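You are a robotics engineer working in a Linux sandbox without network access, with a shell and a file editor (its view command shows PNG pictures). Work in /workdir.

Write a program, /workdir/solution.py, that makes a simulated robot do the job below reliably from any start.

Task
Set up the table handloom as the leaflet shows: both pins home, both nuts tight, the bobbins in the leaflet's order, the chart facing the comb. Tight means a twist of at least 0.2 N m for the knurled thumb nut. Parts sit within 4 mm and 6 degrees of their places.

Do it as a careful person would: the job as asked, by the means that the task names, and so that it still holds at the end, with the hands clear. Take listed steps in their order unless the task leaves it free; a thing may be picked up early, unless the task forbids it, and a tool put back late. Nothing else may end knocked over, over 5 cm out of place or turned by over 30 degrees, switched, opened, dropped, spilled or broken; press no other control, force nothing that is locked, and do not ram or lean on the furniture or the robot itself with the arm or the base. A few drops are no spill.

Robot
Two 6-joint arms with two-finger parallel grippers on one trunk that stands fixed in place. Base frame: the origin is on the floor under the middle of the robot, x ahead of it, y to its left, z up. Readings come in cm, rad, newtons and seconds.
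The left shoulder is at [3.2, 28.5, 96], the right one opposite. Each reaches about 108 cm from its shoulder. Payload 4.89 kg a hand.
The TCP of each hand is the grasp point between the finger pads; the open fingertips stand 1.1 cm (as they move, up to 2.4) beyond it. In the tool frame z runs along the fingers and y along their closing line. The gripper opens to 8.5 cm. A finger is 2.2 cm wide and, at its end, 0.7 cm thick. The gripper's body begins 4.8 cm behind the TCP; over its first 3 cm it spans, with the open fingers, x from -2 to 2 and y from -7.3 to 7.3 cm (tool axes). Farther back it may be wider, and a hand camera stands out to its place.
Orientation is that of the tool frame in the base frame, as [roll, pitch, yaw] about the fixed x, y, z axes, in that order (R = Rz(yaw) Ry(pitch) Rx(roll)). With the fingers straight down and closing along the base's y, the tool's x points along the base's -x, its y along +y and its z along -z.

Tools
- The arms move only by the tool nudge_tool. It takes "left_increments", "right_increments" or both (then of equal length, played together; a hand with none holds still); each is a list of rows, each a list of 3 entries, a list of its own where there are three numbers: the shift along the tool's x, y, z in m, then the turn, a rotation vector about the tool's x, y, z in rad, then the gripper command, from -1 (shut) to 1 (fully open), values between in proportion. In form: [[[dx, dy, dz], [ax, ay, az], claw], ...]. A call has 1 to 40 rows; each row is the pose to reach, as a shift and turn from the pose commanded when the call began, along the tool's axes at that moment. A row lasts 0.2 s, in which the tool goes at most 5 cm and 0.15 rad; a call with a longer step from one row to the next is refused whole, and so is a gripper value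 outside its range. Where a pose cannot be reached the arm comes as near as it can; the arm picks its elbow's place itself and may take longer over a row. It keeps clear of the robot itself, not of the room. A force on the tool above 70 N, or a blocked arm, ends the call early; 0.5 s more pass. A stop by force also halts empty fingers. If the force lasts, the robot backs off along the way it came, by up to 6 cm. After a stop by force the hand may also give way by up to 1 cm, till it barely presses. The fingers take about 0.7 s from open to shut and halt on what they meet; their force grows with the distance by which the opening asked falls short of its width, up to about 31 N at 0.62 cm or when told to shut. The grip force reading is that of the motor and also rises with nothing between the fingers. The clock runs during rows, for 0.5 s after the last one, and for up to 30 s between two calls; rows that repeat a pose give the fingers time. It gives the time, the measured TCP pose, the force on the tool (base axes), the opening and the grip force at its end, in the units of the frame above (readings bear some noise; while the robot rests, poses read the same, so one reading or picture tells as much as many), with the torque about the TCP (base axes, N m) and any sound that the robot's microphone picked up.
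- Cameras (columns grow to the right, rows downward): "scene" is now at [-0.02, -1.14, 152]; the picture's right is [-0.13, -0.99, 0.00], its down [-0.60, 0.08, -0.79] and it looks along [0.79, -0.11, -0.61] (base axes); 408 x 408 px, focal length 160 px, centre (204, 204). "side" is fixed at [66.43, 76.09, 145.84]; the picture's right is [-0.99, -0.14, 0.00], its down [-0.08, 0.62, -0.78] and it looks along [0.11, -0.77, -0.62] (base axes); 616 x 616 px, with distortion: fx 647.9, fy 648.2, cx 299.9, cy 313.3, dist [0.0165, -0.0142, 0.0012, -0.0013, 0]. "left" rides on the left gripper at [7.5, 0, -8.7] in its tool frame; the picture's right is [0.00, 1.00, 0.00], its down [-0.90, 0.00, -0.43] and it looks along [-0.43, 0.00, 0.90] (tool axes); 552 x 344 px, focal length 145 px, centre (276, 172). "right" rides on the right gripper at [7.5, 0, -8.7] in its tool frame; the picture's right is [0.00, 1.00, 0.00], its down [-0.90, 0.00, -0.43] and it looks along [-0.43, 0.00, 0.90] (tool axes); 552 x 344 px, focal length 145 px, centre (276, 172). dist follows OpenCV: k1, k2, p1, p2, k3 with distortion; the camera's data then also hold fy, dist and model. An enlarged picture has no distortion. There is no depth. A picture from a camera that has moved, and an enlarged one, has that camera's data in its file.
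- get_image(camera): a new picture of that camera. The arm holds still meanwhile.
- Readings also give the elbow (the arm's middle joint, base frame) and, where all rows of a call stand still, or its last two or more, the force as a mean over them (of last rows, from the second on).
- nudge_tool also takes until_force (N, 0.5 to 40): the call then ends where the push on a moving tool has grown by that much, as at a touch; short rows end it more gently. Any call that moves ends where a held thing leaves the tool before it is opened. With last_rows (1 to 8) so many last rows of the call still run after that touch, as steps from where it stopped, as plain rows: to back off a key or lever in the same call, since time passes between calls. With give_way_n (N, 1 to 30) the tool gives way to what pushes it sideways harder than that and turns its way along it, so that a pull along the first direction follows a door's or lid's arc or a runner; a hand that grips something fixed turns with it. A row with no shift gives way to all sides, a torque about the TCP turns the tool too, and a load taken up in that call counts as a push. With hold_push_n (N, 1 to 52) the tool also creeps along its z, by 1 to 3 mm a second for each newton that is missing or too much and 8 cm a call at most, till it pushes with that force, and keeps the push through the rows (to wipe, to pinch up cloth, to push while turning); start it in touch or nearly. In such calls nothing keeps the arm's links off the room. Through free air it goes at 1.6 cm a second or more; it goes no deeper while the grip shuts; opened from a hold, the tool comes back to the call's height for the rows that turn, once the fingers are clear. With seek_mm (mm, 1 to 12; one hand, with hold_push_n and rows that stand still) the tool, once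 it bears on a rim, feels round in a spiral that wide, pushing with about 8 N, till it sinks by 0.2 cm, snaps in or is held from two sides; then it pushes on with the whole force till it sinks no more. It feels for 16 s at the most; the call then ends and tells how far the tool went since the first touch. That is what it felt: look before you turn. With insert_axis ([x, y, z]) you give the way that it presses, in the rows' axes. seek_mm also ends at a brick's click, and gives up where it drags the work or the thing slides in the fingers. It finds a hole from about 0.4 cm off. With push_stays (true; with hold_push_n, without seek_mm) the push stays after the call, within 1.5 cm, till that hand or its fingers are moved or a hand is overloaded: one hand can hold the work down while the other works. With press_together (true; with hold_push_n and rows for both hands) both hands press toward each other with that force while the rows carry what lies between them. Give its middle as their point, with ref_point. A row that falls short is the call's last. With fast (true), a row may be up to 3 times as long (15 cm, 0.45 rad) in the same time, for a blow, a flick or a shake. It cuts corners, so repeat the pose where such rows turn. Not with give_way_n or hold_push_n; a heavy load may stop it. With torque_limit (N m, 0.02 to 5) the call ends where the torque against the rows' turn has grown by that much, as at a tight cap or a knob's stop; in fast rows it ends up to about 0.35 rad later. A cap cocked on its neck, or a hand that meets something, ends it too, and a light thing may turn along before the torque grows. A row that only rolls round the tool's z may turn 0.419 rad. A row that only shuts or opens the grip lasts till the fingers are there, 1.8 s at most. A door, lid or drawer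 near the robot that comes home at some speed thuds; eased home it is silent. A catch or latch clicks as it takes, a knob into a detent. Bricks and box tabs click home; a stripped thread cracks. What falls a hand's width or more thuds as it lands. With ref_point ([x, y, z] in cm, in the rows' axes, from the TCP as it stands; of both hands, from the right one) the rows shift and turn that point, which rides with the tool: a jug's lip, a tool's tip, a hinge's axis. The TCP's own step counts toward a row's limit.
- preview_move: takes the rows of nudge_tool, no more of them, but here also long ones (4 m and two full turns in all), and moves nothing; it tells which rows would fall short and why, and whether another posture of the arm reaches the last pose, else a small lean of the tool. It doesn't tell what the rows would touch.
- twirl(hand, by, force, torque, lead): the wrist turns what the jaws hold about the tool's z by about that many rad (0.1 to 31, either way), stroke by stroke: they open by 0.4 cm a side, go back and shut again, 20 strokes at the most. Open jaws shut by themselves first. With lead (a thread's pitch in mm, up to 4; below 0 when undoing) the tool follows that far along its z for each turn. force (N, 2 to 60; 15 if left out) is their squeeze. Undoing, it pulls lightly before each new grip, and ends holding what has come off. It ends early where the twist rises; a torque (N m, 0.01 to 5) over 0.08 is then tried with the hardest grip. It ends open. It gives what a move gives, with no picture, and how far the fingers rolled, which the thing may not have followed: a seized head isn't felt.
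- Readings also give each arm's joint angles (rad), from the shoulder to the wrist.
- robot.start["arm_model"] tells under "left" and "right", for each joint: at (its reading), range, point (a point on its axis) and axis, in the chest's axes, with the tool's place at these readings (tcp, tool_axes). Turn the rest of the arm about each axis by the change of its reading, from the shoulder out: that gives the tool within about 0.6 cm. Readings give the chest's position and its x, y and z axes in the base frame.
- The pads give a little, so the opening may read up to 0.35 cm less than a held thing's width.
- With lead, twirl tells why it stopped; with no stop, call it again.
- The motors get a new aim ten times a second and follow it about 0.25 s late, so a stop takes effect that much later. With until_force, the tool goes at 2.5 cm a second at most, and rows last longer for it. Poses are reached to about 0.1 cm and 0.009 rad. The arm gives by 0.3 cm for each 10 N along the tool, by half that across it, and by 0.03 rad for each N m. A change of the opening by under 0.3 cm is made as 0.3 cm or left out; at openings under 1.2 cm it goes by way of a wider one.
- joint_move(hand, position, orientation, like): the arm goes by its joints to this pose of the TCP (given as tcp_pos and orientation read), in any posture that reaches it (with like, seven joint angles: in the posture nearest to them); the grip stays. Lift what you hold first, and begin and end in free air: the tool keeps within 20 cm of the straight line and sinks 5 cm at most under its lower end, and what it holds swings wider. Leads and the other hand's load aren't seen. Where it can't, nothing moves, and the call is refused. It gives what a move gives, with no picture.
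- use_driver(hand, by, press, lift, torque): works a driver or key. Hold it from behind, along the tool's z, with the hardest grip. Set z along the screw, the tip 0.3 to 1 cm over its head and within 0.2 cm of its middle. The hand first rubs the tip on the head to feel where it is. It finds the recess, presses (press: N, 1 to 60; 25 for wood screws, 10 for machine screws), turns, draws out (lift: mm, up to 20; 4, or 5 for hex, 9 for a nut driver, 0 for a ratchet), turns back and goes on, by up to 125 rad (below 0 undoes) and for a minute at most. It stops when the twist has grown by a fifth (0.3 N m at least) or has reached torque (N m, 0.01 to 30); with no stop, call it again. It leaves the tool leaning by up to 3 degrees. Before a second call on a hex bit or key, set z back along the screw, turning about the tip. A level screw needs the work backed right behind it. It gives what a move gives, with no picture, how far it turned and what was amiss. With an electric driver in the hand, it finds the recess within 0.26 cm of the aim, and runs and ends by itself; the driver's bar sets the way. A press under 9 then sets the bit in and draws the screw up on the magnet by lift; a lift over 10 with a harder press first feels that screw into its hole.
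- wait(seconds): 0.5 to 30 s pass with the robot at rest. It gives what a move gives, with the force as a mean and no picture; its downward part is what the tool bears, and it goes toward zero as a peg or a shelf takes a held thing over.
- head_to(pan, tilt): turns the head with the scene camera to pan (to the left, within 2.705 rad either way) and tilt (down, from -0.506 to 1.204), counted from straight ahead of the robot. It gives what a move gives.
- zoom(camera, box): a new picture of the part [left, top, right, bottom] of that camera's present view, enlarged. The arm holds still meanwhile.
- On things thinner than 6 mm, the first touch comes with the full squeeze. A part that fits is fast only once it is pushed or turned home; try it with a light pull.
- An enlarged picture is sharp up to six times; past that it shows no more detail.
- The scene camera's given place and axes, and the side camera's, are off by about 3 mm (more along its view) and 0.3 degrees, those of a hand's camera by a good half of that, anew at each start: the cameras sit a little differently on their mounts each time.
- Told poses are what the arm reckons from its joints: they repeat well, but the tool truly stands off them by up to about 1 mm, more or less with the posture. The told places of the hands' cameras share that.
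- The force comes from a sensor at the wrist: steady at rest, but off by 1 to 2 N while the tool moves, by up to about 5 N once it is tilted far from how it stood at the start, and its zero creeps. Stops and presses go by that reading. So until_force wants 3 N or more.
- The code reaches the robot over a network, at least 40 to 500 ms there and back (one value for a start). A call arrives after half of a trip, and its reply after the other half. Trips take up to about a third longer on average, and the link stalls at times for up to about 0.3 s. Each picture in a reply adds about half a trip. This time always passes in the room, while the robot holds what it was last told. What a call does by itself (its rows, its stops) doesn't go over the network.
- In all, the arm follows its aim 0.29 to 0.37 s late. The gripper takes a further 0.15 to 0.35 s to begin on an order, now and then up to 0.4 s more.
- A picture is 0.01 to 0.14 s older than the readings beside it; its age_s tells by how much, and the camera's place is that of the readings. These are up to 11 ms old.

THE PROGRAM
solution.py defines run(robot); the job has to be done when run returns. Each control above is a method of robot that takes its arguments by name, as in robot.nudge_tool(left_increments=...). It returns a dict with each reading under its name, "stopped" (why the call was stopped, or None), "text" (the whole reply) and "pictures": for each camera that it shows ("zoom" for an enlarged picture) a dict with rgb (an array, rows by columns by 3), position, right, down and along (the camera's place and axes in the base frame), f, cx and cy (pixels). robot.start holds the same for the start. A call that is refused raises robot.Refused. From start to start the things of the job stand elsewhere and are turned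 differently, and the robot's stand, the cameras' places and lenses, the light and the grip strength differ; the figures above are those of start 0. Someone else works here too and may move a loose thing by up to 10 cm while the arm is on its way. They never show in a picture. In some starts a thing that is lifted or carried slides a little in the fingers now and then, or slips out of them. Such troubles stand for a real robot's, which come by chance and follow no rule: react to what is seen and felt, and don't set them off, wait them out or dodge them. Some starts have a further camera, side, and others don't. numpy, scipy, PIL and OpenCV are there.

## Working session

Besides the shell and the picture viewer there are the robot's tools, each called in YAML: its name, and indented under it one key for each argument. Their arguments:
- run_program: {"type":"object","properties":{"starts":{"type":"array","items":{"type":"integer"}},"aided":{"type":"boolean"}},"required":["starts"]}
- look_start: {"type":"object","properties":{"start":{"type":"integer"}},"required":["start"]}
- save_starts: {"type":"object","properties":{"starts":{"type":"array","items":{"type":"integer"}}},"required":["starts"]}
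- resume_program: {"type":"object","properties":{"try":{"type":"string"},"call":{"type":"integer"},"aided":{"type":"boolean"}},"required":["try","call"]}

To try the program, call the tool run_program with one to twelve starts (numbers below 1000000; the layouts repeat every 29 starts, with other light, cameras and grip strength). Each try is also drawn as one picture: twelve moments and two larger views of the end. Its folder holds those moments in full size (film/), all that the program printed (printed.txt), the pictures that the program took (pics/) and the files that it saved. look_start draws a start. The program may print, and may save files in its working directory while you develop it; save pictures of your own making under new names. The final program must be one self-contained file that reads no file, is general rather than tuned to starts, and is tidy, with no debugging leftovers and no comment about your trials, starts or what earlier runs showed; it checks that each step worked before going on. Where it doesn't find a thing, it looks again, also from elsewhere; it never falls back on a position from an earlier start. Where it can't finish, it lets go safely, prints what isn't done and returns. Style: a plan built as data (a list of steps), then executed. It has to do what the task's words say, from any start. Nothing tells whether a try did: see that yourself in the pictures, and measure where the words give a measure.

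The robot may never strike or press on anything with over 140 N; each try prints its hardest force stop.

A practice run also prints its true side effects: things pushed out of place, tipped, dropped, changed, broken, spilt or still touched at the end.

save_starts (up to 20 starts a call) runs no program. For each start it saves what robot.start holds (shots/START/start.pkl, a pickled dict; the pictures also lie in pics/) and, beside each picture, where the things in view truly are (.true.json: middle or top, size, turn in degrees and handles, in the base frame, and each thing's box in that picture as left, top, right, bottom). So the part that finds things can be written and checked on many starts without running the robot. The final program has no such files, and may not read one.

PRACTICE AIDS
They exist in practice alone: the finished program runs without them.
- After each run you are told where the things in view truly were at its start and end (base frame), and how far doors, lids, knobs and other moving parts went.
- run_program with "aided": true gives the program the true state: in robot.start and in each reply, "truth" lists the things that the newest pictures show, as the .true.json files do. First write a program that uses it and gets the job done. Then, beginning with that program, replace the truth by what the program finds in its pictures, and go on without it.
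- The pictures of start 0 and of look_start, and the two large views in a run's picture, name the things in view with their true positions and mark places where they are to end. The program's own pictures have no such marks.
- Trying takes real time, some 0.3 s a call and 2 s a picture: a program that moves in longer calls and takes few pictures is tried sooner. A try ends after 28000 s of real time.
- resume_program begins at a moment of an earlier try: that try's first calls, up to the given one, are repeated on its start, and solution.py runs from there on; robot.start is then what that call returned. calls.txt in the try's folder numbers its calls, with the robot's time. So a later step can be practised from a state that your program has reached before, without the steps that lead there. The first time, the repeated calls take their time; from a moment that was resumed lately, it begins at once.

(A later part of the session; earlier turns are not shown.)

```bash
cd /workdir; ls; wc -l src/*.py dev/*.py; cat src/a_geometry.py src/b_parts.py
```

```text
bak
dev
old
pics
runs
shots
solution.py
src
start0
v
   204 src/a_geometry.py
   232 src/b_parts.py
   299 src/c_vision.py
   135 src/d_arm.py
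   206 src/e_bench.py
   203 src/f_survey.py
   130 src/g_handling.py
   208 src/h_seats.py
   119 src/i_plan.py
    50 dev/base.py
     6 dev/build.py
    12 dev/collect1.py
    22 dev/collect2.py
    14 dev/d2.py
   104 dev/debug.py
    49 dev/dry.py
    21 dev/exp1.py
    18 dev/exp2.py
    16 dev/exp3.py
    27 dev/fake.py
    61 dev/full.py
    41 dev/geo.py
    43 dev/lib.py
    17 dev/mont.py
    29 dev/probe2.py
    40 dev/probe_lib.py
    12 dev/r1.py
    26 dev/s1.py
     8 dev/s2.py
     6 dev/s3.py
     7 dev/s4.py
     9 dev/s5.py
    32 dev/stub0.py
     2 dev/sub.py
    11 dev/summ.py
    16 dev/t1.py
    31 dev/t2.py
    13 dev/t3.py
    52 dev/t4.py
     9 dev/t5.py
    18 dev/t6.py
    23 dev/t7.py
     7 dev/t8.py
    14 dev/t9.py
    28 dev/v.py
  2630 total
import functools
import heapq
import itertools
import math
from collections import Counter, namedtuple

import cv2
import numpy as np
from scipy.optimize import linear_sum_assignment
from scipy.spatial import ConvexHull
from scipy.spatial.transform import Rotation

X, Y, Z = np.eye(3)


class Trouble(Exception):
    """Something did not go as planned; the step may be tried again."""


# ---------------------------------------------------------------- rigid motions (cm, degrees)

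def rigid(place=(0, 0, 0), axes=np.eye(3)):
    pose = np.eye(4)
    pose[:3, :3], pose[:3, 3] = axes, place
    return pose


def shift(x=0.0, y=0.0, z=0.0):
    return rigid((x, y, z))


def turn(axis, degrees):
    return rigid(axes=Rotation.from_rotvec(unit(axis) * math.radians(degrees)).as_matrix())


def unit(vector):
    return vector / np.maximum(np.linalg.norm(vector, axis=-1, keepdims=True), 1e-12)


def inverse(pose):
    return rigid(-pose[:3, :3].T @ pose[:3, 3], pose[:3, :3].T)


def carry(pose, points):
    return np.asarray(points, float) @ pose[:3, :3].T + pose[:3, 3]


def from_twist(twist):
    return rigid(twist[:3], Rotation.from_rotvec(twist[3:]).as_matrix())


def to_twist(pose):
    return np.r_[pose[:3, 3], Rotation.from_matrix(pose[:3, :3]).as_rotvec()]


def blend(first, second, share):
    return first @ from_twist(share * to_twist(inverse(first) @ second))


def swing(start, end):
    """The least turn that takes one direction to another."""
    return turn(np.cross(start, end) + 1e-9 * crosswise(unit(start))[0], angle_between(start, end))


def gap_between(first, second):
    """Distance (cm) and angle (degrees) between two poses."""
    twist = to_twist(inverse(first) @ second)
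    return np.linalg.norm(twist[:3]), math.degrees(np.linalg.norm(twist[3:]))


def angle_between(first, second):
    return math.degrees(math.acos(np.clip(unit(first) @ unit(second), -1, 1)))


def heading(vector):
    return math.degrees(math.atan2(vector[1], vector[0]))


def crosswise(axis):
    """Two unit vectors square to the axis and to each other."""
    first = unit(np.cross(axis, np.where(np.abs(axis[..., :1]) < 0.8, X, Y)))
    return first, np.cross(axis, first)


# ---------------------------------------------------------------- shapes

class Shape:
    """A rigid thing made of convex pieces, with the edges that a camera can see on it."""

    def __init__(self, spacing=0.3):
        self.spacing = spacing
        self.pieces, self.skin = [], []
        self.creases, self.lines, self.rings = [], [], []

    def along(self, start, end):
        count = max(1, round(np.linalg.norm(end - start) / self.spacing))
        return start + np.outer((np.arange(count) + 0.5) / count, end - start)

    def solid(self, corners, edged=True):
        hull = ConvexHull(corners)
        self.pieces.append(np.unique(hull.equations.round(5), axis=0))
        self.skin += [hull.points, hull.points.mean(0)]
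        for face, others in enumerate(hull.neighbors):
            for other in others[others > face]:
                flatness = hull.equations[face, :3] @ hull.equations[other, :3]
                start, end = hull.points[np.intersect1d(hull.simplices[face], hull.simplices[other])]
                if flatness < 0.999:
                    self.skin.append(self.along(start, end)[1::2])
                if edged and flatness < 0.94:
                    self.creases += [np.r_[point, unit(end - start)] for point in self.along(start, end)]
        return self

    def box(self, xs, ys, zs, edged=True):
        return self.solid(list(itertools.product(xs, ys, zs)), edged)

    def slab(self, xs, outline, edged=True):
        """An outline in y and z, drawn out along x."""
        return self.solid([(x, y, z) for x in xs for y, z in outline], edged)

    def line(self, start, end):
        start, end = np.array([start, end], float)
        self.lines += [np.r_[point, unit(end - start)] for point in self.along(start, end)]

    def loop(self, corners):
        for start, end in itertools.pairwise(corners + corners[:1]):
            self.line(start, end)
        return self

    def circle(self, middle, axis, radius, store=None):
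        first, second = crosswise(axis)
        count = max(10, round(2 * math.pi * radius / self.spacing))
        for angle in np.arange(count) * 2 * math.pi / count:
            out = first * math.cos(angle) + second * math.sin(angle)
            (self.lines if store is None else store).append(np.r_[middle + radius * out, np.cross(axis, out)])
        return self

    def round(self, origin, axis, profile, rims=()):
        """A turned piece; the profile lists (place along the axis, radius), rims picks its sharp rows."""
        first, second = crosswise(axis)
        spokes = [first * math.cos(a) + second * math.sin(a) for a in np.arange(12) * math.pi / 6]
        self.solid([origin + at * axis + radius * spoke for at, radius in profile for spoke in spokes], False)
        for start, end in itertools.pairwise(np.array(profile, float)):
            if end[0] - start[0] > 0.25:
                slope = (end[1] - start[1]) / (end[0] - start[0])
                self.rings += [np.r_[origin + at * axis, axis, radius, slope] for at, radius in self.along(start, end)]
        for row in rims:
            self.circle(origin + profile[row][0] * axis, axis, profile[row][1], self.creases)
        return self

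    def finish(self):
        faces = max(len(piece) for piece in self.pieces)
        self.planes = np.array([np.pad(piece, ((0, faces - len(piece)), (0, 0)), 'edge') for piece in self.pieces])
        self.skin = np.vstack(self.skin)
        self.low, self.high = self.skin.min(0), self.skin.max(0)
        self.middle = (self.low + self.high) / 2
        self.reach = np.linalg.norm(self.skin - self.middle, axis=1).max()
        creases = np.reshape(self.creases, (-1, 6))
        first, second = crosswise(creases[:, 3:])
        buried = sum(self.clearance(creases[:, :3] + 0.06 * (first * math.cos(a) + second * math.sin(a))) < 0
                     for a in (np.arange(16) + 0.5) * math.pi / 8)
        self.edges = np.vstack([creases[(buried < 8) | ((buried > 8) & (buried < 15))], np.reshape(self.lines, (-1, 6))])
        self.rings = np.reshape(self.rings, (-1, 8))
        return self

    def clearance(self, points):
        """About how far each point lies outside the shape; below zero inside it."""
        return (self.planes[..., :3] @ points.T + self.planes[..., 3:]).max(1).min(0)

    def room(self, other, pose, enough):
        """The room, up to enough, between the shape and another that stands at this pose in its frame."""
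        middle = carry(pose, other.middle)
        if np.linalg.norm(middle - np.clip(middle, self.low, self.high)) > other.reach + enough:
            return enough
        for body, points in ((self, carry(pose, other.skin)), (other, carry(inverse(pose), self.skin))):
            near = points[((points > body.low - enough) & (points < body.high + enough)).all(1)]
            enough = min(enough, body.clearance(near).min(initial=enough))
        return enough

    def hides(self, points, eye):
        """Which points the shape covers for an eye, all in the shape's own frame."""
        rays = eye - points
        nearest = np.clip(((self.middle - points) * rays).sum(1) / (rays ** 2).sum(1), 0, 1)
        near = np.linalg.norm(points + nearest[:, None] * rays - self.middle, axis=1) < self.reach
        height = self.planes[..., :3] @ points[near].T + self.planes[..., 3:] + 0.015
        rate = self.planes[..., :3] @ rays[near].T + 1e-9
        crossing = -height / rate
        enter, leave = np.where(rate < 0, crossing, 0).max(1), np.where(rate > 0, crossing, 1).min(1)
        near[near] = (np.maximum(enter, 0) < np.minimum(leave, 1)).any(0)
        return near

    def outline(self, eye):
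        """Points and directions of the edges and the round silhouettes seen from the eye."""
        middle, axis, radius, slope = np.split(self.rings, [3, 6, 7], axis=1)
        height = ((eye - middle) * axis).sum(1, keepdims=True)
        across = eye - middle - height * axis
        cosine = (radius + slope * height) / np.linalg.norm(across, axis=1, keepdims=True)
        sine = np.sqrt(np.clip(1 - cosine ** 2, 0, 1))
        found = [self.edges]
        for side in (-1, 1):
            out = cosine * unit(across) + side * sine * np.cross(axis, unit(across))
            found.append(np.hstack([middle + radius * out, unit(axis + slope * out)])[sine[:, 0] > 0.3])
        found = np.vstack(found)
        found = found[~self.hides(found[:, :3], eye)]
        return found[:, :3], found[:, 3:]


# ---------------------------------------------------------------- the kit
# Loom frame: origin under the middle of the base, x to the weaver's right, y to the back, z up.

POST_X, PLATE_TOP, SOCKET_TOP, SOCKET_FACE, SLOT_TOP, PIN_Z = 10.5, 1.8, 5.2, 2.58, 3.0, 3.38
COMB_Y, CHART_Y = -5.69, 5.69
POST_LENGTH, STUD_LENGTH, HOOK_Y, HOOK_SEATS = 20.0, 2.2, 2.08, (6.2, 11.6, 16.6)
PIN_HEAD, PIN_SHANK = 2.4, 5.6
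RAIL_THICKNESS, PEG_LENGTH, PEG_XS = 1.2, 2.4, (-7.5, -4.5, -1.5, 1.5, 4.5, 7.5)
NUT_RADIUS, NUT_HEIGHT, BOBBIN_RADIUS, BOBBIN_HEIGHT = 1.3, 1.8, 1.2, 3.6
SQUARE = ((-1, -1), (1, -1), (1, 1), (-1, 1))


def add_pocket(shape, x, y, inner, wall, foot, top):
    """Four walls round an opening whose mouth is chamfered."""
    outer = np.add(inner, wall)
    for side in (-1, 1):
        cuts = [[(side * near, foot), (side * far, foot), (side * far, top), (side * (near + 0.22), top),
                 (side * near, top - 0.25)] for near, far in zip(inner, outer)]
        shape.solid([(x + a, y + b, z) for a, z in cuts[0] for b in (-outer[1], outer[1])], False)
        shape.solid([(x + a, y + b, z) for b, z in cuts[1] for a in (-inner[0], inner[0])], False)
    for half, z in ((outer, top), (outer, foot), (inner, top - 0.25)):
        shape.loop([(x + a * half[0], y + b * half[1], z) for a, b in SQUARE])
    for a, b in SQUARE:
        shape.line((x + a * outer[0], y + b * outer[1], foot), (x + a * outer[0], y + b * outer[1], top))


def base_shape():
    shape = Shape(0.4).box((-13.43, 13.43), (-7.14, 7.14), (0.05, PLATE_TOP - 0.05))
    for x in (-POST_X, POST_X):
        add_pocket(shape, x, 0, (0.82, 1.52), 1.0, PLATE_TOP - 0.05, SOCKET_TOP)
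        for y in (-2.53, 2.53):
            shape.loop([(x + a * 0.46, y, PIN_Z + b * 0.46) for a, b in SQUARE])
    add_pocket(shape, 0, COMB_Y, (1.87, 0.37), 0.5, PLATE_TOP - 0.05, SLOT_TOP)
    add_pocket(shape, 0, CHART_Y, (4.1, 0.26), 0.5, PLATE_TOP - 0.05, SLOT_TOP)
    return shape.finish()


def upright_shape():
    shape = Shape(0.4).box((-0.79, 0.79), (-1.49, 1.49), (0, POST_LENGTH))
    bracket = ((1.49, -1.4), (3.3, -0.6), (3.3, 0), (1.49, 0))
    lip = ((2.66, 0), (3.3, 0), (3.3, 1.3), (3.0, 1.3), (2.66, 0.9))
    for side, z in [(-1, seat) for seat in HOOK_SEATS] + [(1, HOOK_SEATS[1])]:
        for outline in (bracket, lip):
            shape.slab((-0.79, 0.79), [(side * y, z + up) for y, up in outline])
    return shape.round(POST_LENGTH * Z, Z, [(0, 0.29), (STUD_LENGTH - 0.1, 0.29), (STUD_LENGTH, 0.2)], [2]).finish()


def pin_shape():
    """The pin points along y; its origin is in the middle of the head's shoulder."""
    shape = Shape(0.2).box((-0.77, 0.77), (-PIN_HEAD, 0), (-0.77, 0.77))
    sections = ((0, 0.41), (PIN_SHANK - 0.2, 0.41), (PIN_SHANK, 0.22))
    return shape.solid([(a * half, y, b * half) for y, half in sections for a, b in SQUARE]).finish()


def comb_shape():
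    shape = Shape(0.2).box((-1.8, 1.8), (-0.3, 0.3), (0, 3.2))
    return shape.round(0 * Z, Z, [(3.2, 0.6), (4.1, 0.8), (7.75, 0.8), (8.35, 0.5)], [3]).finish()


def chart_shape():
    """The printed face looks along -y."""
    shape = Shape(0.3).box((-3.98, 3.98), (-0.2, 0.2), (0, 10))
    for wide, high in ((3.5, 3.93), (2.47, 2.92)):
        shape.loop([(a * wide, -0.2, 5.63 + b * high) for a, b in SQUARE])
    return shape.loop([(0.93 * (a + b), -0.2, 5.63 + 0.93 * (a - b)) for a, b in SQUARE]).finish()


def spindle(shape):
    return shape.round(0 * X, X, [(-11.9, 0.42), (-11.8, 0.5), (11.8, 0.5), (11.9, 0.42)], [0, 3])


def beam_shape():
    profile = [(-9.55, 0.88), (-9.32, 1.1), (9.32, 1.1), (9.55, 0.88)]
    return spindle(Shape(0.3)).round(0 * X, X, profile, [0, 3]).finish()


def rod_shape():
    shape = spindle(Shape(0.3))
    for start in (-9.55, 9.0):
        shape.round(0 * X, X, [(start, 0.9), (start + 0.55, 0.9)], [0, 1])
    return shape.finish()


def rail_shape():
    shape = Shape(0.3).box((-POST_X, POST_X), (-1.27, 1.27), (0, RAIL_THICKNESS))
    for x in (-POST_X, POST_X):
        shape.round(x * X, Z, [(0, 1.55), (RAIL_THICKNESS, 1.55)], [0, 1])
        shape.circle(x * X + RAIL_THICKNESS * Z, Z, 0.36)
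    for x in PEG_XS:
        shape.round(x * X + RAIL_THICKNESS * Z, Z, [(0, 0.3), (PEG_LENGTH - 0.35, 0.3), (PEG_LENGTH, 0.15)], [2])
    return shape.finish()


def nut_shape():
    return Shape(0.15).round(0 * Z, Z, [(0, NUT_RADIUS), (NUT_HEIGHT, NUT_RADIUS)], [0, 1]).finish()


def bobbin_shape():
    shape = Shape(0.2).round(0 * Z, Z, [(0, BOBBIN_RADIUS), (BOBBIN_HEIGHT, BOBBIN_RADIUS)], [0, 1])
    return shape.circle(BOBBIN_HEIGHT * Z, Z, 0.48).circle(0 * Z, Z, 0.48).finish()


TRAY_FLOOR, TRAY_RIM, RACK_TOP = 0.6, 1.4, 1.6


def tray(xs, ys):
    shape = Shape(0.6).box(xs, ys, (0, TRAY_FLOOR), False)
    for side, inward in ((0, 0.5), (1, -0.5)):
        shape.box((xs[side], xs[side] + inward), ys, (0, TRAY_RIM), False)
        shape.box(xs, (ys[side], ys[side] + inward), (0, TRAY_RIM), False)
        for z in (0.1, TRAY_RIM):
            shape.line((xs[side], ys[0] + 2, z), (xs[side], ys[1] - 2, z))
            shape.line((xs[0] + 2, ys[side], z), (xs[1] - 2, ys[side], z))
    return shape


POCKETS = (('upright', 4.5, 16.23), ('upright', -8.5, 16.23), ('comb', 7.5, 7.73), ('chart', -6.03, 7.73))


def holder_tray_shape():
    """The tray of the small parts, with pockets for those that stand on end."""
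    shape = tray((-13.4, 13.45), (-10.3, 20.55))
    sizes = {'upright': ((0.85, 1.55), 0.95, 2), 'comb': ((1.87, 0.37), 0.5, 1.2), 'chart': ((4.1, 0.26), 0.5, 1.2)}
    for name, x, y in POCKETS:
        inner, wall, height = sizes[name]
        add_pocket(shape, x, y, inner, wall, TRAY_FLOOR, TRAY_FLOOR + height)
    return shape.finish()


def rack_tray_shape():
    """The tray of the long parts, which lie along y between the lugs of two bars."""
    shape = tray((-15, 11.95), (-15.35, 15.35))
    for y in (-6, 6):
        shape.box((-13.5, 10.5), (y - 0.5, y + 0.5), (TRAY_FLOOR, RACK_TOP))
        shape.box((-6.6, 9.5), (y - 0.45, y + 0.45), (RACK_TOP + 0.1, RACK_TOP + 0.6), False)
    return shape.finish()


def on_sheet(x, y):
    """A point of the leaflet's leaning sheet, from the middle of its lower edge."""
    return (x, 0.5 * y, 0.7 + 0.866 * y)


def on_plan(x, y):
    """Where a point of the loom is drawn in the leaflet's view from above."""
    return on_sheet(15.15 + x / 3, 4.5 + y / 3)


def leaflet_shape():
    shape = Shape(1.2).slab((-21, 21), [on_sheet(0, 0)[1:], on_sheet(0, 29.7)[1:], (18, 0), (0, 0)], False)
    shape.loop([on_sheet(21 * a, 14.85 * (1 + b)) for a, b in SQUARE])
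    shape.spacing = 0.3
    return shape.loop([on_plan(13.43 * a, 7.2 * b) for a, b in SQUARE]).finish()


# ---------------------------------------------------------------- kinds of things: how they lie and can be held

WIDEST = 8.5
Grip = namedtuple('Grip', 'pose width cost')
Kind = namedtuple('Kind', 'name shape twins keys grips rests')


def fingertip(gap):
    """How far the fingertips stand beyond the TCP."""
    return math.sqrt(5.715 ** 2 - (gap / 2 - 0.49) ** 2) - 3.3


def grips_at(point, closing, width, cost=0.0, depths=(1.0, 0.5), leans=range(0, 360, 15)):
    """Tool poses that shut on a point of a part, from all round the closing line and to several depths."""
    found = []
    for across, lean, (rank, depth) in itertools.product((closing, -closing), leans, enumerate(depths)):
        ahead = carry(turn(closing, lean), X if closing[2] else -Z)
        axes = np.column_stack([np.cross(across, ahead), across, ahead])
        found.append(Grip(rigid(point, axes) @ shift(z=depth - fingertip(width)), width, cost + 0.3 * rank))
    return found


def spins(axis, step):
    return [turn(axis, angle) for angle in range(0, 360, step)]


def spindle_kind(name, shape, width, depths):
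    twins = [end @ spin for end in spins(Z, 180) for spin in spins(X, 15)]
    grips = [grip for x in (0, -3.2, 3.2, -6.5, 6.5)
             for grip in grips_at(x * X, Y, width, abs(x) / 8, depths, (0, -20, 20, -40, 40))]
    return Kind(name, shape, twins, [-11.9 * X, 11.9 * X], grips, [np.eye(4)])


def rail_grips(x):
    """Across the head rail's width; for a rail that has rolled over, across its corners or by an edge."""
    middle, cost, tilts = np.array([x, 0, RAIL_THICKNESS / 2]), abs(x) / 6, (0, -20, 20)
    grips = grips_at(middle, Y, 2.54, cost, (1.2, 0.8, 0.4), tilts + (-40, 40, 160, 180, 200))
    for roll in (-25, 25):
        grips += [grip._replace(pose=shift(*middle) @ turn(X, roll) @ grip.pose)
                  for grip in grips_at(0 * X, Y, 2.7, cost + 2, (0.7, 0.4), np.add(tilts, 180))]
    for roll in (-90, 90):
        grips += [grip._replace(pose=shift(*middle) @ turn(X, roll) @ grip.pose)
                  for grip in grips_at(0.95 * Z, Y, RAIL_THICKNESS, cost + 1, (0.5,), tilts)]
    return grips


UPRIGHT = Kind('upright', upright_shape(), [np.eye(4)], [0 * Z, POST_LENGTH * Z, 3 * Y],
               grips_at(18.4 * Z, X, 1.6) + grips_at(14 * Z, X, 1.6, 1) + grips_at(19.2 * Z, Y, 3, 1.5)
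               + grips_at(14.05 * Z, Y, 3, 1.5) + grips_at(8.85 * Z, Y, 3, 2),
               [np.eye(4), turn(Y, 90), turn(Y, -90)])
PIN = Kind('pin', pin_shape(), spins(Y, 90), [-PIN_HEAD * Y, PIN_SHANK * Y],
           grips_at(-1.45 * Y, X, 1.6, depths=(0.6, 0.3, 0), leans=np.arange(-60, 61, 7.5)), [np.eye(4)])
COMB = Kind('comb', comb_shape(), spins(Z, 180), [-1.8 * X, 1.8 * X, 8 * Z],
            grips_at(6.5 * Z, X, 1.6) + grips_at(6.5 * Z, Y, 1.6, 0.2), [np.eye(4), turn(X, 90)])
CHART = Kind('chart', chart_shape(), [np.eye(4)], [-4 * X, 4 * X, 10 * Z],
             grips_at(8.6 * Z, Y, 0.4) + grips_at((-2.6, 0, 8.6), Y, 0.4, 0.3) + grips_at((2.6, 0, 8.6), Y, 0.4, 0.3),
             [np.eye(4), turn(X, 90), turn(X, -90)])
BEAM = spindle_kind('beam', beam_shape(), 2.2, (1.3, 0.8, 0.5))
ROD = spindle_kind('rod', rod_shape(), 1.0, (1.1, 0.75, 0.5, 0.3))
RAIL = Kind('head rail', rail_shape(), spins(Z, 180), [-POST_X * X, POST_X * X, 3 * Z],
            [grip for x in (0, -3, 3, -6, 6) for grip in rail_grips(x)], [turn(X, roll) for roll in (0, 90, 120, 150, 180)])
NUT = Kind('nut', nut_shape(), spins(Z, 15), [0 * Z, NUT_HEIGHT * Z],
           grips_at(0.9 * Z, Y, 2.6, depths=(0.5, 0.2, -0.1)), [np.eye(4), turn(X, 90)])
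BOBBIN = Kind('bobbin', bobbin_shape(), spins(Z, 15), [0 * Z, BOBBIN_HEIGHT * Z],
              grips_at(2.4 * Z, Y, 2.4, depths=(0.9, 0.5)), [np.eye(4), turn(X, 90)])
BASE, HOLDER, RACK, LEAFLET = (
    Kind(name, shape, [np.eye(4)], [shape.low, shape.high], grips, [np.eye(4)]) for name, shape, grips in (
        ('base', base_shape(), grips_at((0, COMB_Y, 2.5), X, 4.74, depths=(0.3, -0.1), leans=range(-60, 61, 20))),
        ('tray', holder_tray_shape(), []), ('rack', rack_tray_shape(), []), ('leaflet', leaflet_shape(), [])))


def misplacement(kind, pose, goal):
    """How far a thing's ends lie from where they belong, whichever way round it lies."""
    keys = np.column_stack([kind.keys, np.ones(len(kind.keys))]).T
    return np.linalg.norm((pose @ np.array(kind.twins) - goal) @ keys, axis=1).max(1).min()
```

```bash
cd /workdir; cat src/c_vision.py src/d_arm.py
```

```text
# ---------------------------------------------------------------- pictures and model fitting
# A spread is the doubt in a pose: three shifts (cm) and three turns (degrees), in the axes of its anchor.

ON_TABLE = (0.6, 0.6, 0.08, 0.3, 0.3, 3)
ON_LOOM = (0.06, 0.06, 0.04, 0.5, 0.5, 0.7)
IN_HAND = (0.15, 0.05, 0.15, 0.4, 0.8, 0.5)
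SLID = (0.6, 0.05, 0.6, 0.5, 6, 0.5)
STANDING = (0.3, 0.3, 0.1, 0.12, 0.12, 0.5)
FLAT = (0.6, 0.6, 0.003, 0.01, 0.01, 3)
ASTRAY = (0.6, 0.6, 0.6, 4, 4, 4)
LEVEL = (0.6, 0.6, 0.6, 0.3, 0.3, 4)
HAND_CAMERA = (0.2, 0.2, 0.2, 0.2, 0.2, 0.2)
CALIBRATED = (0.001, 0.001, 0.001, 0.15, 0.15, 0.1)
HEAD_CAMERA = (0.4, 0.4, 0.6, 0.35, 0.35, 0.35)
FAINT, DIRECTIONS = 0.3, 10


def astray(kind):
    """The spread for a thing that may lie anyhow; a small one shows its tilt too poorly, and is taken as level."""
    return LEVEL if kind.shape.reach < 3 else ASTRAY


class Body:
    """A pose that fitting may move; it rides on its anchor, if it has one."""

    def __init__(self, pose, spread=ASTRAY, shape=None, name='', kind=None):
        self.shape, self.name, self.kind = shape, name, kind
        self.support, self.shown, self.colour, self.way_in = 0.0, 0.0, None, (3 * Z,)
        self.put(pose, spread)

    @property
    def frame(self):
        return self.anchor.pose if self.anchor else np.eye(4)

    @property
    def pose(self):
        return self.frame @ self.local

    @property
    def middle(self):
        return carry(self.pose, self.shape.middle)

    def put(self, pose, spread, anchor=None, pivot=None):
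        self.anchor, self.spread = anchor, np.r_[spread[:3], np.radians(spread[3:])]
        self.pivot = pivot if pivot is not None else self.shape.middle if self.shape else np.zeros(3)
        self.local = self.prior = inverse(self.frame) @ pose

    def chain(self):
        return [self] + (self.anchor.chain() if self.anchor else [])

    def drift(self):
        return np.r_[carry(self.local, self.pivot) - carry(self.prior, self.pivot),
                     to_twist(self.local @ inverse(self.prior))[3:]]

    def follow(self):
        """Lets the expected pose of a loose thing follow it along the table, at the same height and tilt."""
        x, y, _, _, _, yaw = self.drift()
        pivot = carry(self.prior, self.pivot)
        self.prior = shift(*pivot + (x, y, 0)) @ turn(Z, math.degrees(yaw)) @ shift(*-pivot) @ self.prior

    def nudge(self, twist):
        pivot = carry(self.local, self.pivot)
        self.local = shift(*pivot) @ from_twist(twist) @ shift(*-pivot) @ self.local


def told_pose(picture):
    axes = np.column_stack([picture['right'], picture['down'], picture['along']])
    return rigid(picture['position'], Rotation.from_matrix(axes).as_matrix())


def joined(tiles, axis):
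    """Pictures set edge to edge, each as bright as the one before."""
    whole = np.float32(tiles[0])
    for tile in map(np.float32, tiles[1:]):
        gain = np.median((whole.take(-1, axis) + 10) / (tile.take(0, axis) + 10))
        whole = np.concatenate([whole, gain * tile], axis)
    return whole


class Camera:
    """A camera on the head or on a hand; its mount is how it truly sits against its told place."""

    def __init__(self, robot, name, spread, carrier=None):
        picture = robot.start['pictures'][name]
        self.robot, self.name, self.focal = robot, name, picture['f']
        self.size = np.array(np.shape(picture['rgb'])[1::-1])
        self.place, self.mount = Body(np.eye(4)), Body(np.eye(4), spread)
        self.place.put(told_pose(picture), spread, carrier)

    def picture(self, points, zoom=1):
        """The part of the view that holds these points, in as many tiles as it takes to enlarge it by zoom."""
        local = carry(inverse(self.place.pose), points)
        pixels = np.clip(self.focal * local[:, :2] / np.maximum(local[:, 2:], 1) + self.size / 2, 0, self.size)
        span = np.ptp(pixels, axis=0)
        tile = self.size * np.clip((span / self.size).max(), 1 / 6, 1 / zoom)
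        columns, rows = counts = np.ceil(span / tile - 0.05).astype(int).clip(1)
        corner = np.clip(pixels.min(0) + (span - counts * tile) / 2, 0, self.size - counts * tile)
        corners = [corner + tile * (column, row) for row in range(rows) for column in range(columns)]
        tiles = [self.robot.zoom(camera=self.name, box=np.r_[at, at + tile].tolist())['pictures']['zoom'] for at in corners]
        strips = [joined([each['rgb'] for each in tiles[row * columns:][:columns]], 1) for row in range(rows)]
        return dict(tiles[0], rgb=joined(strips, 0))


class View:
    """A picture, its camera's mount, and the robot's own limbs as they stood in it."""

    def __init__(self, picture, mount, limbs):
        self.told, self.mount, self.limbs = told_pose(picture), mount, limbs
        self.focal, self.centre = picture['f'], np.array([picture['cx'], picture['cy']]) - 0.5
        self.tone = cv2.GaussianBlur(np.sqrt(picture['rgb'] + 6), (0, 0), 0.8)
        self.size = np.array(self.tone.shape[1::-1])

    @property
    def pose(self):
        return self.told @ self.mount.pose

    def project(self, points):
        pose = self.pose
        local = (points - pose[:3, 3]) @ pose[:3, :3]
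        return self.focal * local[..., :2] / np.maximum(local[..., 2:], 0.5) + self.centre

    def inside(self, pixels, border=3):
        return ((pixels > border) & (pixels < self.size - 1 - border)).all(-1)

    def sample(self, pixels):
        grid = pixels.reshape(len(pixels), -1, 2).astype(np.float32)
        values = cv2.remap(self.tone, grid, None, cv2.INTER_LINEAR, borderMode=cv2.BORDER_REPLICATE)
        return values.reshape(pixels.shape[:-1] + (-1,))

    def uncovered(self, points, others):
        free = self.inside(self.project(points))
        for shape, pose in self.limbs + [(other.shape, other.pose) for other in others]:
            back = inverse(pose)
            free[free] = ~shape.hides(carry(back, points[free]), carry(back, self.pose[:3, 3]))
        return free

    def outline(self, shape, pose):
        """The shape's edge points (own frame) that face the camera, and their normals in the picture."""
        eye = self.pose[:3, 3]
        points, directions = shape.outline(carry(inverse(pose), eye))
        step = self.project(carry(pose, points + 0.01 * directions)) - self.project(carry(pose, points))
        keep = np.linalg.norm(step, axis=1) * np.linalg.norm(carry(pose, points) - eye, axis=1) > 0.002 * self.focal
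        return points[keep], unit(step[keep])[:, ::-1] * (1, -1)

    def edges_near(self, pixels, normals, span):
        """Offsets along each normal (pixels) and strengths of the four clearest edges within the span."""
        steps = np.arange(-math.ceil(span) - 2, math.ceil(span) + 3)
        line = pixels[:, None] + steps[None, :, None] * normals[:, None]
        beside = normals[:, None, ::-1] * (1, -1)
        profile = sum(self.sample(line + offset * beside) for offset in (-1.5, 0, 1.5)) / 3
        slope = np.linalg.norm(profile[:, 2:] - profile[:, :-2], axis=2) / 2
        before, middle, after = slope[:, :-2], slope[:, 1:-1], slope[:, 2:]
        peaks = np.where((middle >= before) & (middle > after), middle, 0)
        offsets = steps[2:-2] + 0.5 * (before - after) / np.minimum(before - 2 * middle + after, -1e-6)
        best = np.argsort(-peaks, axis=1)[:, :4]
        return np.take_along_axis(offsets, best, 1), np.take_along_axis(peaks, best, 1)


def rarity(normals):
    """Weights that let a thing's few short edges count beside its many long ones."""
    return 1 / (((normals @ normals.T) ** 8).sum(1) + 8)


class Sighting:
    """The edges of one thing in one view, matched to edges of the picture."""

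    def __init__(self, view, thing, others):
        self.view, self.thing = view, thing
        points, normals = view.outline(thing.shape, thing.pose)
        keep = view.uncovered(carry(thing.pose, points), [other for other in others if other is not thing])
        self.points, self.normals = points[keep], normals[keep]
        self.scale = view.focal / np.linalg.norm(carry(thing.pose, self.points) - view.pose[:3, 3], axis=1)

    def match(self, slack):
        self.pixels = self.view.project(carry(self.thing.pose, self.points))
        self.width = np.maximum(slack * self.scale, 1.0)
        self.offsets, strength = self.view.edges_near(self.pixels, self.normals, min(2.5 * self.width.max(), 60))
        self.trust = strength ** 2 / (strength ** 2 + FAINT ** 2)

    def misses(self):
        """For each edge point: how far the picture's edge lies off (pixels) and how well it fits."""
        moved = ((self.view.project(carry(self.thing.pose, self.points)) - self.pixels) * self.normals).sum(1)
        miss = self.offsets - moved[:, None]
        weight = self.trust * np.exp(-0.5 * (miss / self.width[:, None]) ** 2)
        share = weight ** 2 / (np.sum(weight ** 2, axis=1, keepdims=True) + 1e-12)
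        return (share * miss).sum(1), weight.max(1)

    def slopes(self, free):
        """How the edge points move along their normals for a twist of each free body."""
        camera, points = self.view.pose, carry(self.thing.pose, self.points)
        local = carry(inverse(camera), points)
        lateral = (self.normals * local[:, :2]).sum(1) / local[:, 2]
        pull = self.view.focal / local[:, 2:] * np.column_stack([self.normals, -lateral]) @ camera[:3, :3].T
        movers = [(body, 1, body.frame, carry(body.pose, body.pivot)) for body in self.thing.chain()]
        slopes = np.zeros((len(points), len(free), 6))
        for body, sign, frame, pivot in movers + [(self.view.mount, -1, self.view.told, carry(camera, self.view.mount.pivot))]:
            if body in free:
                slopes[:, free.index(body)] = sign * np.hstack([pull @ frame[:3, :3],
                                                                np.cross(points - pivot, pull) @ frame[:3, :3]])
        return slopes.reshape(len(points), -1)


def adjust(free, seen, views, others, slacks=(0.3, 0.15, 0.08, 0.04)):
    """Moves the free bodies till the edges of the seen things lie on those of the pictures.

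    Of each seen thing, shown then tells how much is in view, and support what share of that the pictures bear out."""
    for body in free:
        if body.shape and not body.anchor:
            body.follow()
    stiffness = np.concatenate([body.spread for body in free]) ** -2
    for stage, slack in enumerate(slacks):
        if stage % 2 == 0:
            sightings = [Sighting(view, thing, others) for thing in seen for view in views]
            sightings = [sighting for sighting in sightings if len(sighting.points)]
        for sighting in sightings:
            sighting.match(slack)
        for _ in range(4):
            matrix, vector = np.diag(stiffness), -stiffness * np.concatenate([body.drift() for body in free])
            for sighting in sightings:
                (miss, weight), slopes = sighting.misses(), sighting.slopes(free)
                weighted = slopes.T * weight / ((0.1 * sighting.scale) ** 2 + 2)
                matrix, vector = matrix + weighted @ slopes, vector + weighted @ miss
            for body, twist in zip(free, np.linalg.solve(matrix, vector).reshape(-1, 6)):
                body.nudge(twist)
    for thing in seen:
        own = [(rarity(each.normals), each.misses()[1]) for each in sightings if each.thing is thing]
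        thing.shown = sum(share.sum() for share, _ in own)
        thing.support = sum(share @ weight for share, weight in own) / (thing.shown + 0.2)
    return sightings


class EdgeMap:
    """For each direction, how much more than by chance an edge runs within reach (pixels) of each place of a view."""

    def __init__(self, view, reach, known):
        self.view, self.pool = view, max(1, round(reach / 1.5))
        unexplained = np.ones(view.tone.shape[:2], np.float32)
        for thing in known:
            cv2.fillConvexPoly(unexplained, cv2.convexHull(np.int32(view.project(carry(thing.pose, thing.shape.skin)))), 0.3)
        gx, gy = (cv2.Sobel(view.tone, cv2.CV_32F, *order, scale=1 / 8) for order in ((1, 0), (0, 1)))
        cosine, sine = (gx * gx - gy * gy).sum(2), 2 * (gx * gy).sum(2)
        power = np.hypot(cosine, sine)
        layers, window = [], np.ones((2 * round(reach) + 1,) * 2, np.uint8)
        for angle in np.arange(DIRECTIONS) * 2 * math.pi / DIRECTIONS:
            hit = np.maximum(2 * (cosine * math.cos(angle) + sine * math.sin(angle)) - power, 0) / (power + FAINT ** 2)
            hit = cv2.dilate(hit, window)[::self.pool, ::self.pool]
            layers.append(np.pad((hit - cv2.blur(hit, (21, 21))) * unexplained[::self.pool, ::self.pool], 1))
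        self.height, self.layers = len(layers[0]), np.vstack(layers)

    def echo(self, shape, pose, offsets):
        """How well the shape's edges are borne out when it is shifted from the pose by each offset."""
        points, normals = self.view.outline(shape, pose)
        weights = np.cumsum(rarity(normals[::3]).repeat(3)[:len(normals)])
        chosen = np.searchsorted(weights, (np.arange(48) + 0.5) / 48 * weights[-1])
        layer = np.round(np.arctan2(normals[chosen, 1], normals[chosen, 0]) / math.pi * DIRECTIONS) % DIRECTIONS
        back = inverse(self.view.pose)
        x, y, depth = np.float32(carry(back @ pose, points[chosen]).T[:, :, None]) + np.float32(back[:3, :3] @ offsets.T)[:, None]
        scale, (cx, cy) = self.view.focal / self.pool / np.maximum(depth, 1), np.float32(self.view.centre / self.pool + 1)
        rows = np.clip(scale * y + cy, 0, self.height - 1) + np.float32(self.height * layer[:, None])
        return cv2.remap(self.layers, scale * x + cx, rows, cv2.INTER_NEAREST).mean(0)


def ways_to_lie(kind, rests, yaws, step):
    """The poses that differ by more than step, each with the thing's middle over the origin and its foot at zero."""
    poses, marks = [], np.full((1, len(kind.keys), 3), 1e3)
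    keys = np.array([carry(twin, kind.keys) for twin in kind.twins])
    for rest in rests:
        rest = shift(*-carry(rest, kind.shape.middle)[:2], -carry(rest, kind.shape.skin)[:, 2].min()) @ rest
        for pose in (turn(Z, yaw) @ rest for yaw in yaws):
            if np.linalg.norm(carry(pose, keys)[:, None] - marks, axis=-1).max(-1).min() > step:
                poses.append(pose)
                marks = np.vstack([marks, carry(pose, keys[:1])])
    return poses


def likely_poses(kind, poses, low, high, step, views, known, count):
    """Of these poses, shifted all over the box from low to high, the count that the views bear out best."""
    middle = (low + high) / 2
    maps = [EdgeMap(view, 0.5 + 0.55 * step * view.focal / np.linalg.norm(middle - view.pose[:3, 3]), known)
            for view in views]
    tiles = [np.array_split(np.arange(start, end, step), math.ceil((end - start) / 32)) for start, end in zip(low[:2], high)]
    heights = np.linspace(low[2], high[2], 1 + round((high[2] - low[2]) / 0.7))
    ranked = []
    for xs, ys in itertools.product(*tiles):
        places = np.stack(np.meshgrid(xs, ys, heights), -1).reshape(-1, 3)
        centre = places.mean(0)
        for pose in poses:
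            score = sum(each.echo(kind.shape, shift(*centre) @ pose, places - centre) for each in maps)
            for _ in range(count):
                best = score.argmax()
                ranked.append((score[best], shift(*places[best]) @ pose))
                score[np.abs(places[:, :2] - places[best, :2]).max(1) < 1.5] = -np.inf
    found = []
    for _, pose in sorted(ranked, key=lambda pair: -pair[0]):
        if len(found) < count and all(misplacement(kind, pose, other) > 2 for other in found):
            found.append(pose)
    return found


# ---------------------------------------------------------------- the arms

DOWN = rigid(axes=np.diag([-1.0, 1.0, -1.0]))
LENS = rigid((7.5, 0, -8.7), np.array([[0, -0.902, -0.431], [1, 0, 0], [0, -0.431, 0.902]]))
UPPER_ARM, FOREARM, WRIST_ASIDE, WRIST_LINK, HAND_LENGTH = 42.5, 39.2, 13.4, 10.0, 24.2
Posture = namedtuple('Posture', 'elbow pitch sway roll forearm wrist')


def tool_axes(yaw=0.0, lean=0.0):
    """Fingers down with the camera toward the robot, then leant to point ahead and turned to the left."""
    return turn(Z, yaw) @ turn(Y, -lean) @ DOWN


@functools.cache
def hand_shape(gap):
    half, tip, crank = gap / 2, fingertip(gap), 0.8 * (1 - gap / WIDEST) - 0.12
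    knee = np.array([3.7, -8.4]) + 3.17 * np.array([math.cos(crank), math.sin(crank)])
    pad = [(half, tip), (half + 0.7, tip), (half + 0.7, tip - 3.75), (half, tip - 3.75)]
    backing = [(half + 0.7, tip - 0.4), (half + 1.25, tip - 0.8), (half + 1.3, tip - 3.75), (half + 0.7, tip - 3.75)]
    linkage = [(half + 0.1, tip - 3.75), (half + 1.4, tip - 3.7), (half + 3.2, tip - 4.7), knee + (0.1, 0.3),
               knee - (0.1, 0.6), (3, -9.5), (0.6, -7.8)]
    shape = Shape(0.3).box((-1.9, 1.9), (-3.9, 3.9), (-10, -4.8), False)
    for side, (wide, outline) in itertools.product((-1, 1), ((1.1, pad), (0.75, backing), (1.95, linkage))):
        shape.slab((-wide, wide), [(side * y, z) for y, z in outline], False)
    shape.solid(carry(LENS, list(itertools.product((-1.5, 1.5), (-1.5, 1.5), (-2.8, -0.6)))), False)
    shape.box((3.5, 7), (-1, 1), (-12.5, -9.6), False).box((-5.5, -3), (-2.2, 2.2), (-12.4, -8), False)
    shape.spacing = 1.0
    return shape.round(0 * Z, Z, [(-20, 3.9), (-8.5, 3.9)]).round(0 * Z, Z, [(-31, 5), (-20, 4.5)]).finish()


def pads_shape():
    """The edges of the wide open finger pads that the hand's own camera sees."""
    shape = Shape(0.1).box((-1.9, 1.9), (-3.9, 3.9), (-10, -4.8), False)
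    for inner, outer in ((4.27, 4.87), (-4.27, -4.87)):
        shape.line((-1.1, inner, -1.4), (-1.1, inner, 0.95))
        shape.line((-0.95, inner, 1.1), (0.95, inner, 1.1))
        shape.line((1.1, 1.02 * inner, 1.2), (1.1, 0.98 * outer, 1.2))
        shape.line((1.1, outer, 0.6), (1.1, outer, 1.1))
    return shape.finish()


FOREARM_SHAPE = Shape(2).round(0 * Z, Z, [(-6, 6.5), (FOREARM + 4, 5)]).finish()
WRIST_SHAPE = (Shape(2).round(0 * Z, Z, [(-WRIST_LINK - 6, 5), (0, 5)])
               .round(-WRIST_LINK * Z, Y, [(-WRIST_ASIDE - 5, 5), (0, 5)]).finish())


class Arm:
    """One arm: its readings, its reach, its moves and its camera."""

    def __init__(self, robot, name, side):
        self.robot, self.name, self.side = robot, name, side
        self.root = np.array([6.0, 42.0 * side, 96.0])
        self.hand, self.load, self.claw, self.grasp = Body(np.eye(4)), None, 1.0, 0.0
        self.read(robot.start)
        self.camera = Camera(robot, name, HAND_CAMERA, self.hand)

    @property
    def pose(self):
        return self.hand.local

    @property
    def grip(self):
        return Grip(inverse(self.load.local), self.gap, 0.0)

    @property
    def has_dropped(self):
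        return self.load is not None and self.gap < 0.4 * self.grasp

    def read(self, reply):
        axes = Rotation.from_euler('xyz', reply[f'{self.name}_orientation']).as_matrix()
        self.hand.local = rigid(reply[f'{self.name}_tcp_pos'], axes)
        self.gap = float(np.clip(reply[f'{self.name}_finger_gap'], 0, WIDEST))
        self.stopped = reply.get('stopped')
        return reply

    def posture(self, tool):
        """The elbow-up posture that gives a tool pose, or None if it lies too near a limit."""
        centre = tool[:3, 3] - HAND_LENGTH * tool[:3, 2] - self.root
        radius = math.hypot(centre[0], centre[1])
        if radius < 2 * WRIST_ASIDE:
            return None
        bearing = math.atan2(centre[1], centre[0]) + self.side * math.asin(WRIST_ASIDE / radius)
        plane = np.array([[math.cos(bearing), math.sin(bearing), 0], [-math.sin(bearing), math.cos(bearing), 0], Z])
        (out, _, up), axes = plane @ centre, plane @ tool[:3, :3]
        slant = math.atan2(-axes[2, 2], axes[0, 2]) % (2 * math.pi)
        link = np.array([math.sin(slant), 0, math.cos(slant)])
        out, up = out - WRIST_LINK * link[0], up - WRIST_LINK * link[2]
        elbow = math.acos(np.clip((out ** 2 + up ** 2 - UPPER_ARM ** 2 - FOREARM ** 2) / (2 * UPPER_ARM * FOREARM), -1, 1))
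        lift = math.atan2(out, up) - math.atan2(FOREARM * math.sin(elbow), UPPER_ARM + FOREARM * math.cos(elbow))
        pitch = (lift + elbow + math.pi - slant) % (2 * math.pi) - math.pi / 2
        sway, roll = math.asin(np.clip(axes[1, 2], -1, 1)), self.side * math.atan2(-link @ axes[:, 1], -link @ axes[:, 0])
        if not (0.28 < elbow < 2.6 and -0.9 < pitch < 3.6 and abs(sway) < 1.25 and abs(roll) < 2.9):
            return None
        frame = rigid(self.root, plane.T)
        forearm = frame @ shift(UPPER_ARM * math.sin(lift), 0, UPPER_ARM * math.cos(lift)) @ turn(Y, math.degrees(lift + elbow))
        across = -self.side * Y
        wrist = frame @ rigid(plane @ centre, np.column_stack([np.cross(across, link), across, link]))
        return Posture(elbow, pitch, sway, roll, forearm, wrist)

    def limbs(self, tool=None, gap=None):
        """The shapes and poses of the hand, wrist and forearm."""
        tool = self.pose if tool is None else tool
        posture = self.posture(tool)
        links = [(WRIST_SHAPE, posture.wrist), (FOREARM_SHAPE, posture.forearm)] if posture else []
        return [(hand_shape(round(5 * (self.gap if gap is None else gap)) / 5), tool)] + links

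    def move(self, waypoints, pace=4.0, rest=0, **options):
        """Goes through tool poses, easing in and out of each, at most pace cm a row."""
        poses, base = [], self.pose
        for start, end in itertools.pairwise([base] + list(waypoints)):
            distance, angle = gap_between(start, end)
            count = math.ceil(1.5 * max(distance / pace, angle / 7.5, 0.1))
            poses += [blend(start, end, share ** 2 * (3 - 2 * share)) for share in np.arange(1, count + 1) / count]
        poses += poses[-1:] * rest
        while poses:
            twists = [to_twist(inverse(base) @ pose) for pose in poses[:40]]
            twists = list(itertools.takewhile(lambda twist: np.linalg.norm(twist[3:]) < 2.8, twists))
            rows = [[(twist[:3] / 100).tolist(), twist[3:].tolist(), self.claw] for twist in twists]
            reply = self.read(self.robot.nudge_tool(**{f'{self.name}_increments': rows}, **options))
            base, poses = poses[len(rows) - 1], [] if self.stopped else poses[len(rows):]
        if self.has_dropped:
            raise Trouble(f'the {self.load.name} slipped out of the fingers')
        return reply

    def set_gap(self, gap):
        self.claw = min(2 * gap / WIDEST - 1, 1.0)
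        self.move([self.pose], rest=3)

    def twirl(self, angle, torque, lead):
        """Screws the thing between the fingers in by one stroke; gives the angle (rad) that they rolled."""
        reply = self.read(self.robot.twirl(hand=self.name, by=angle, torque=torque, lead=lead))
        self.claw = 2 * self.gap / WIDEST - 1
        return reply['fingers rolled']
```

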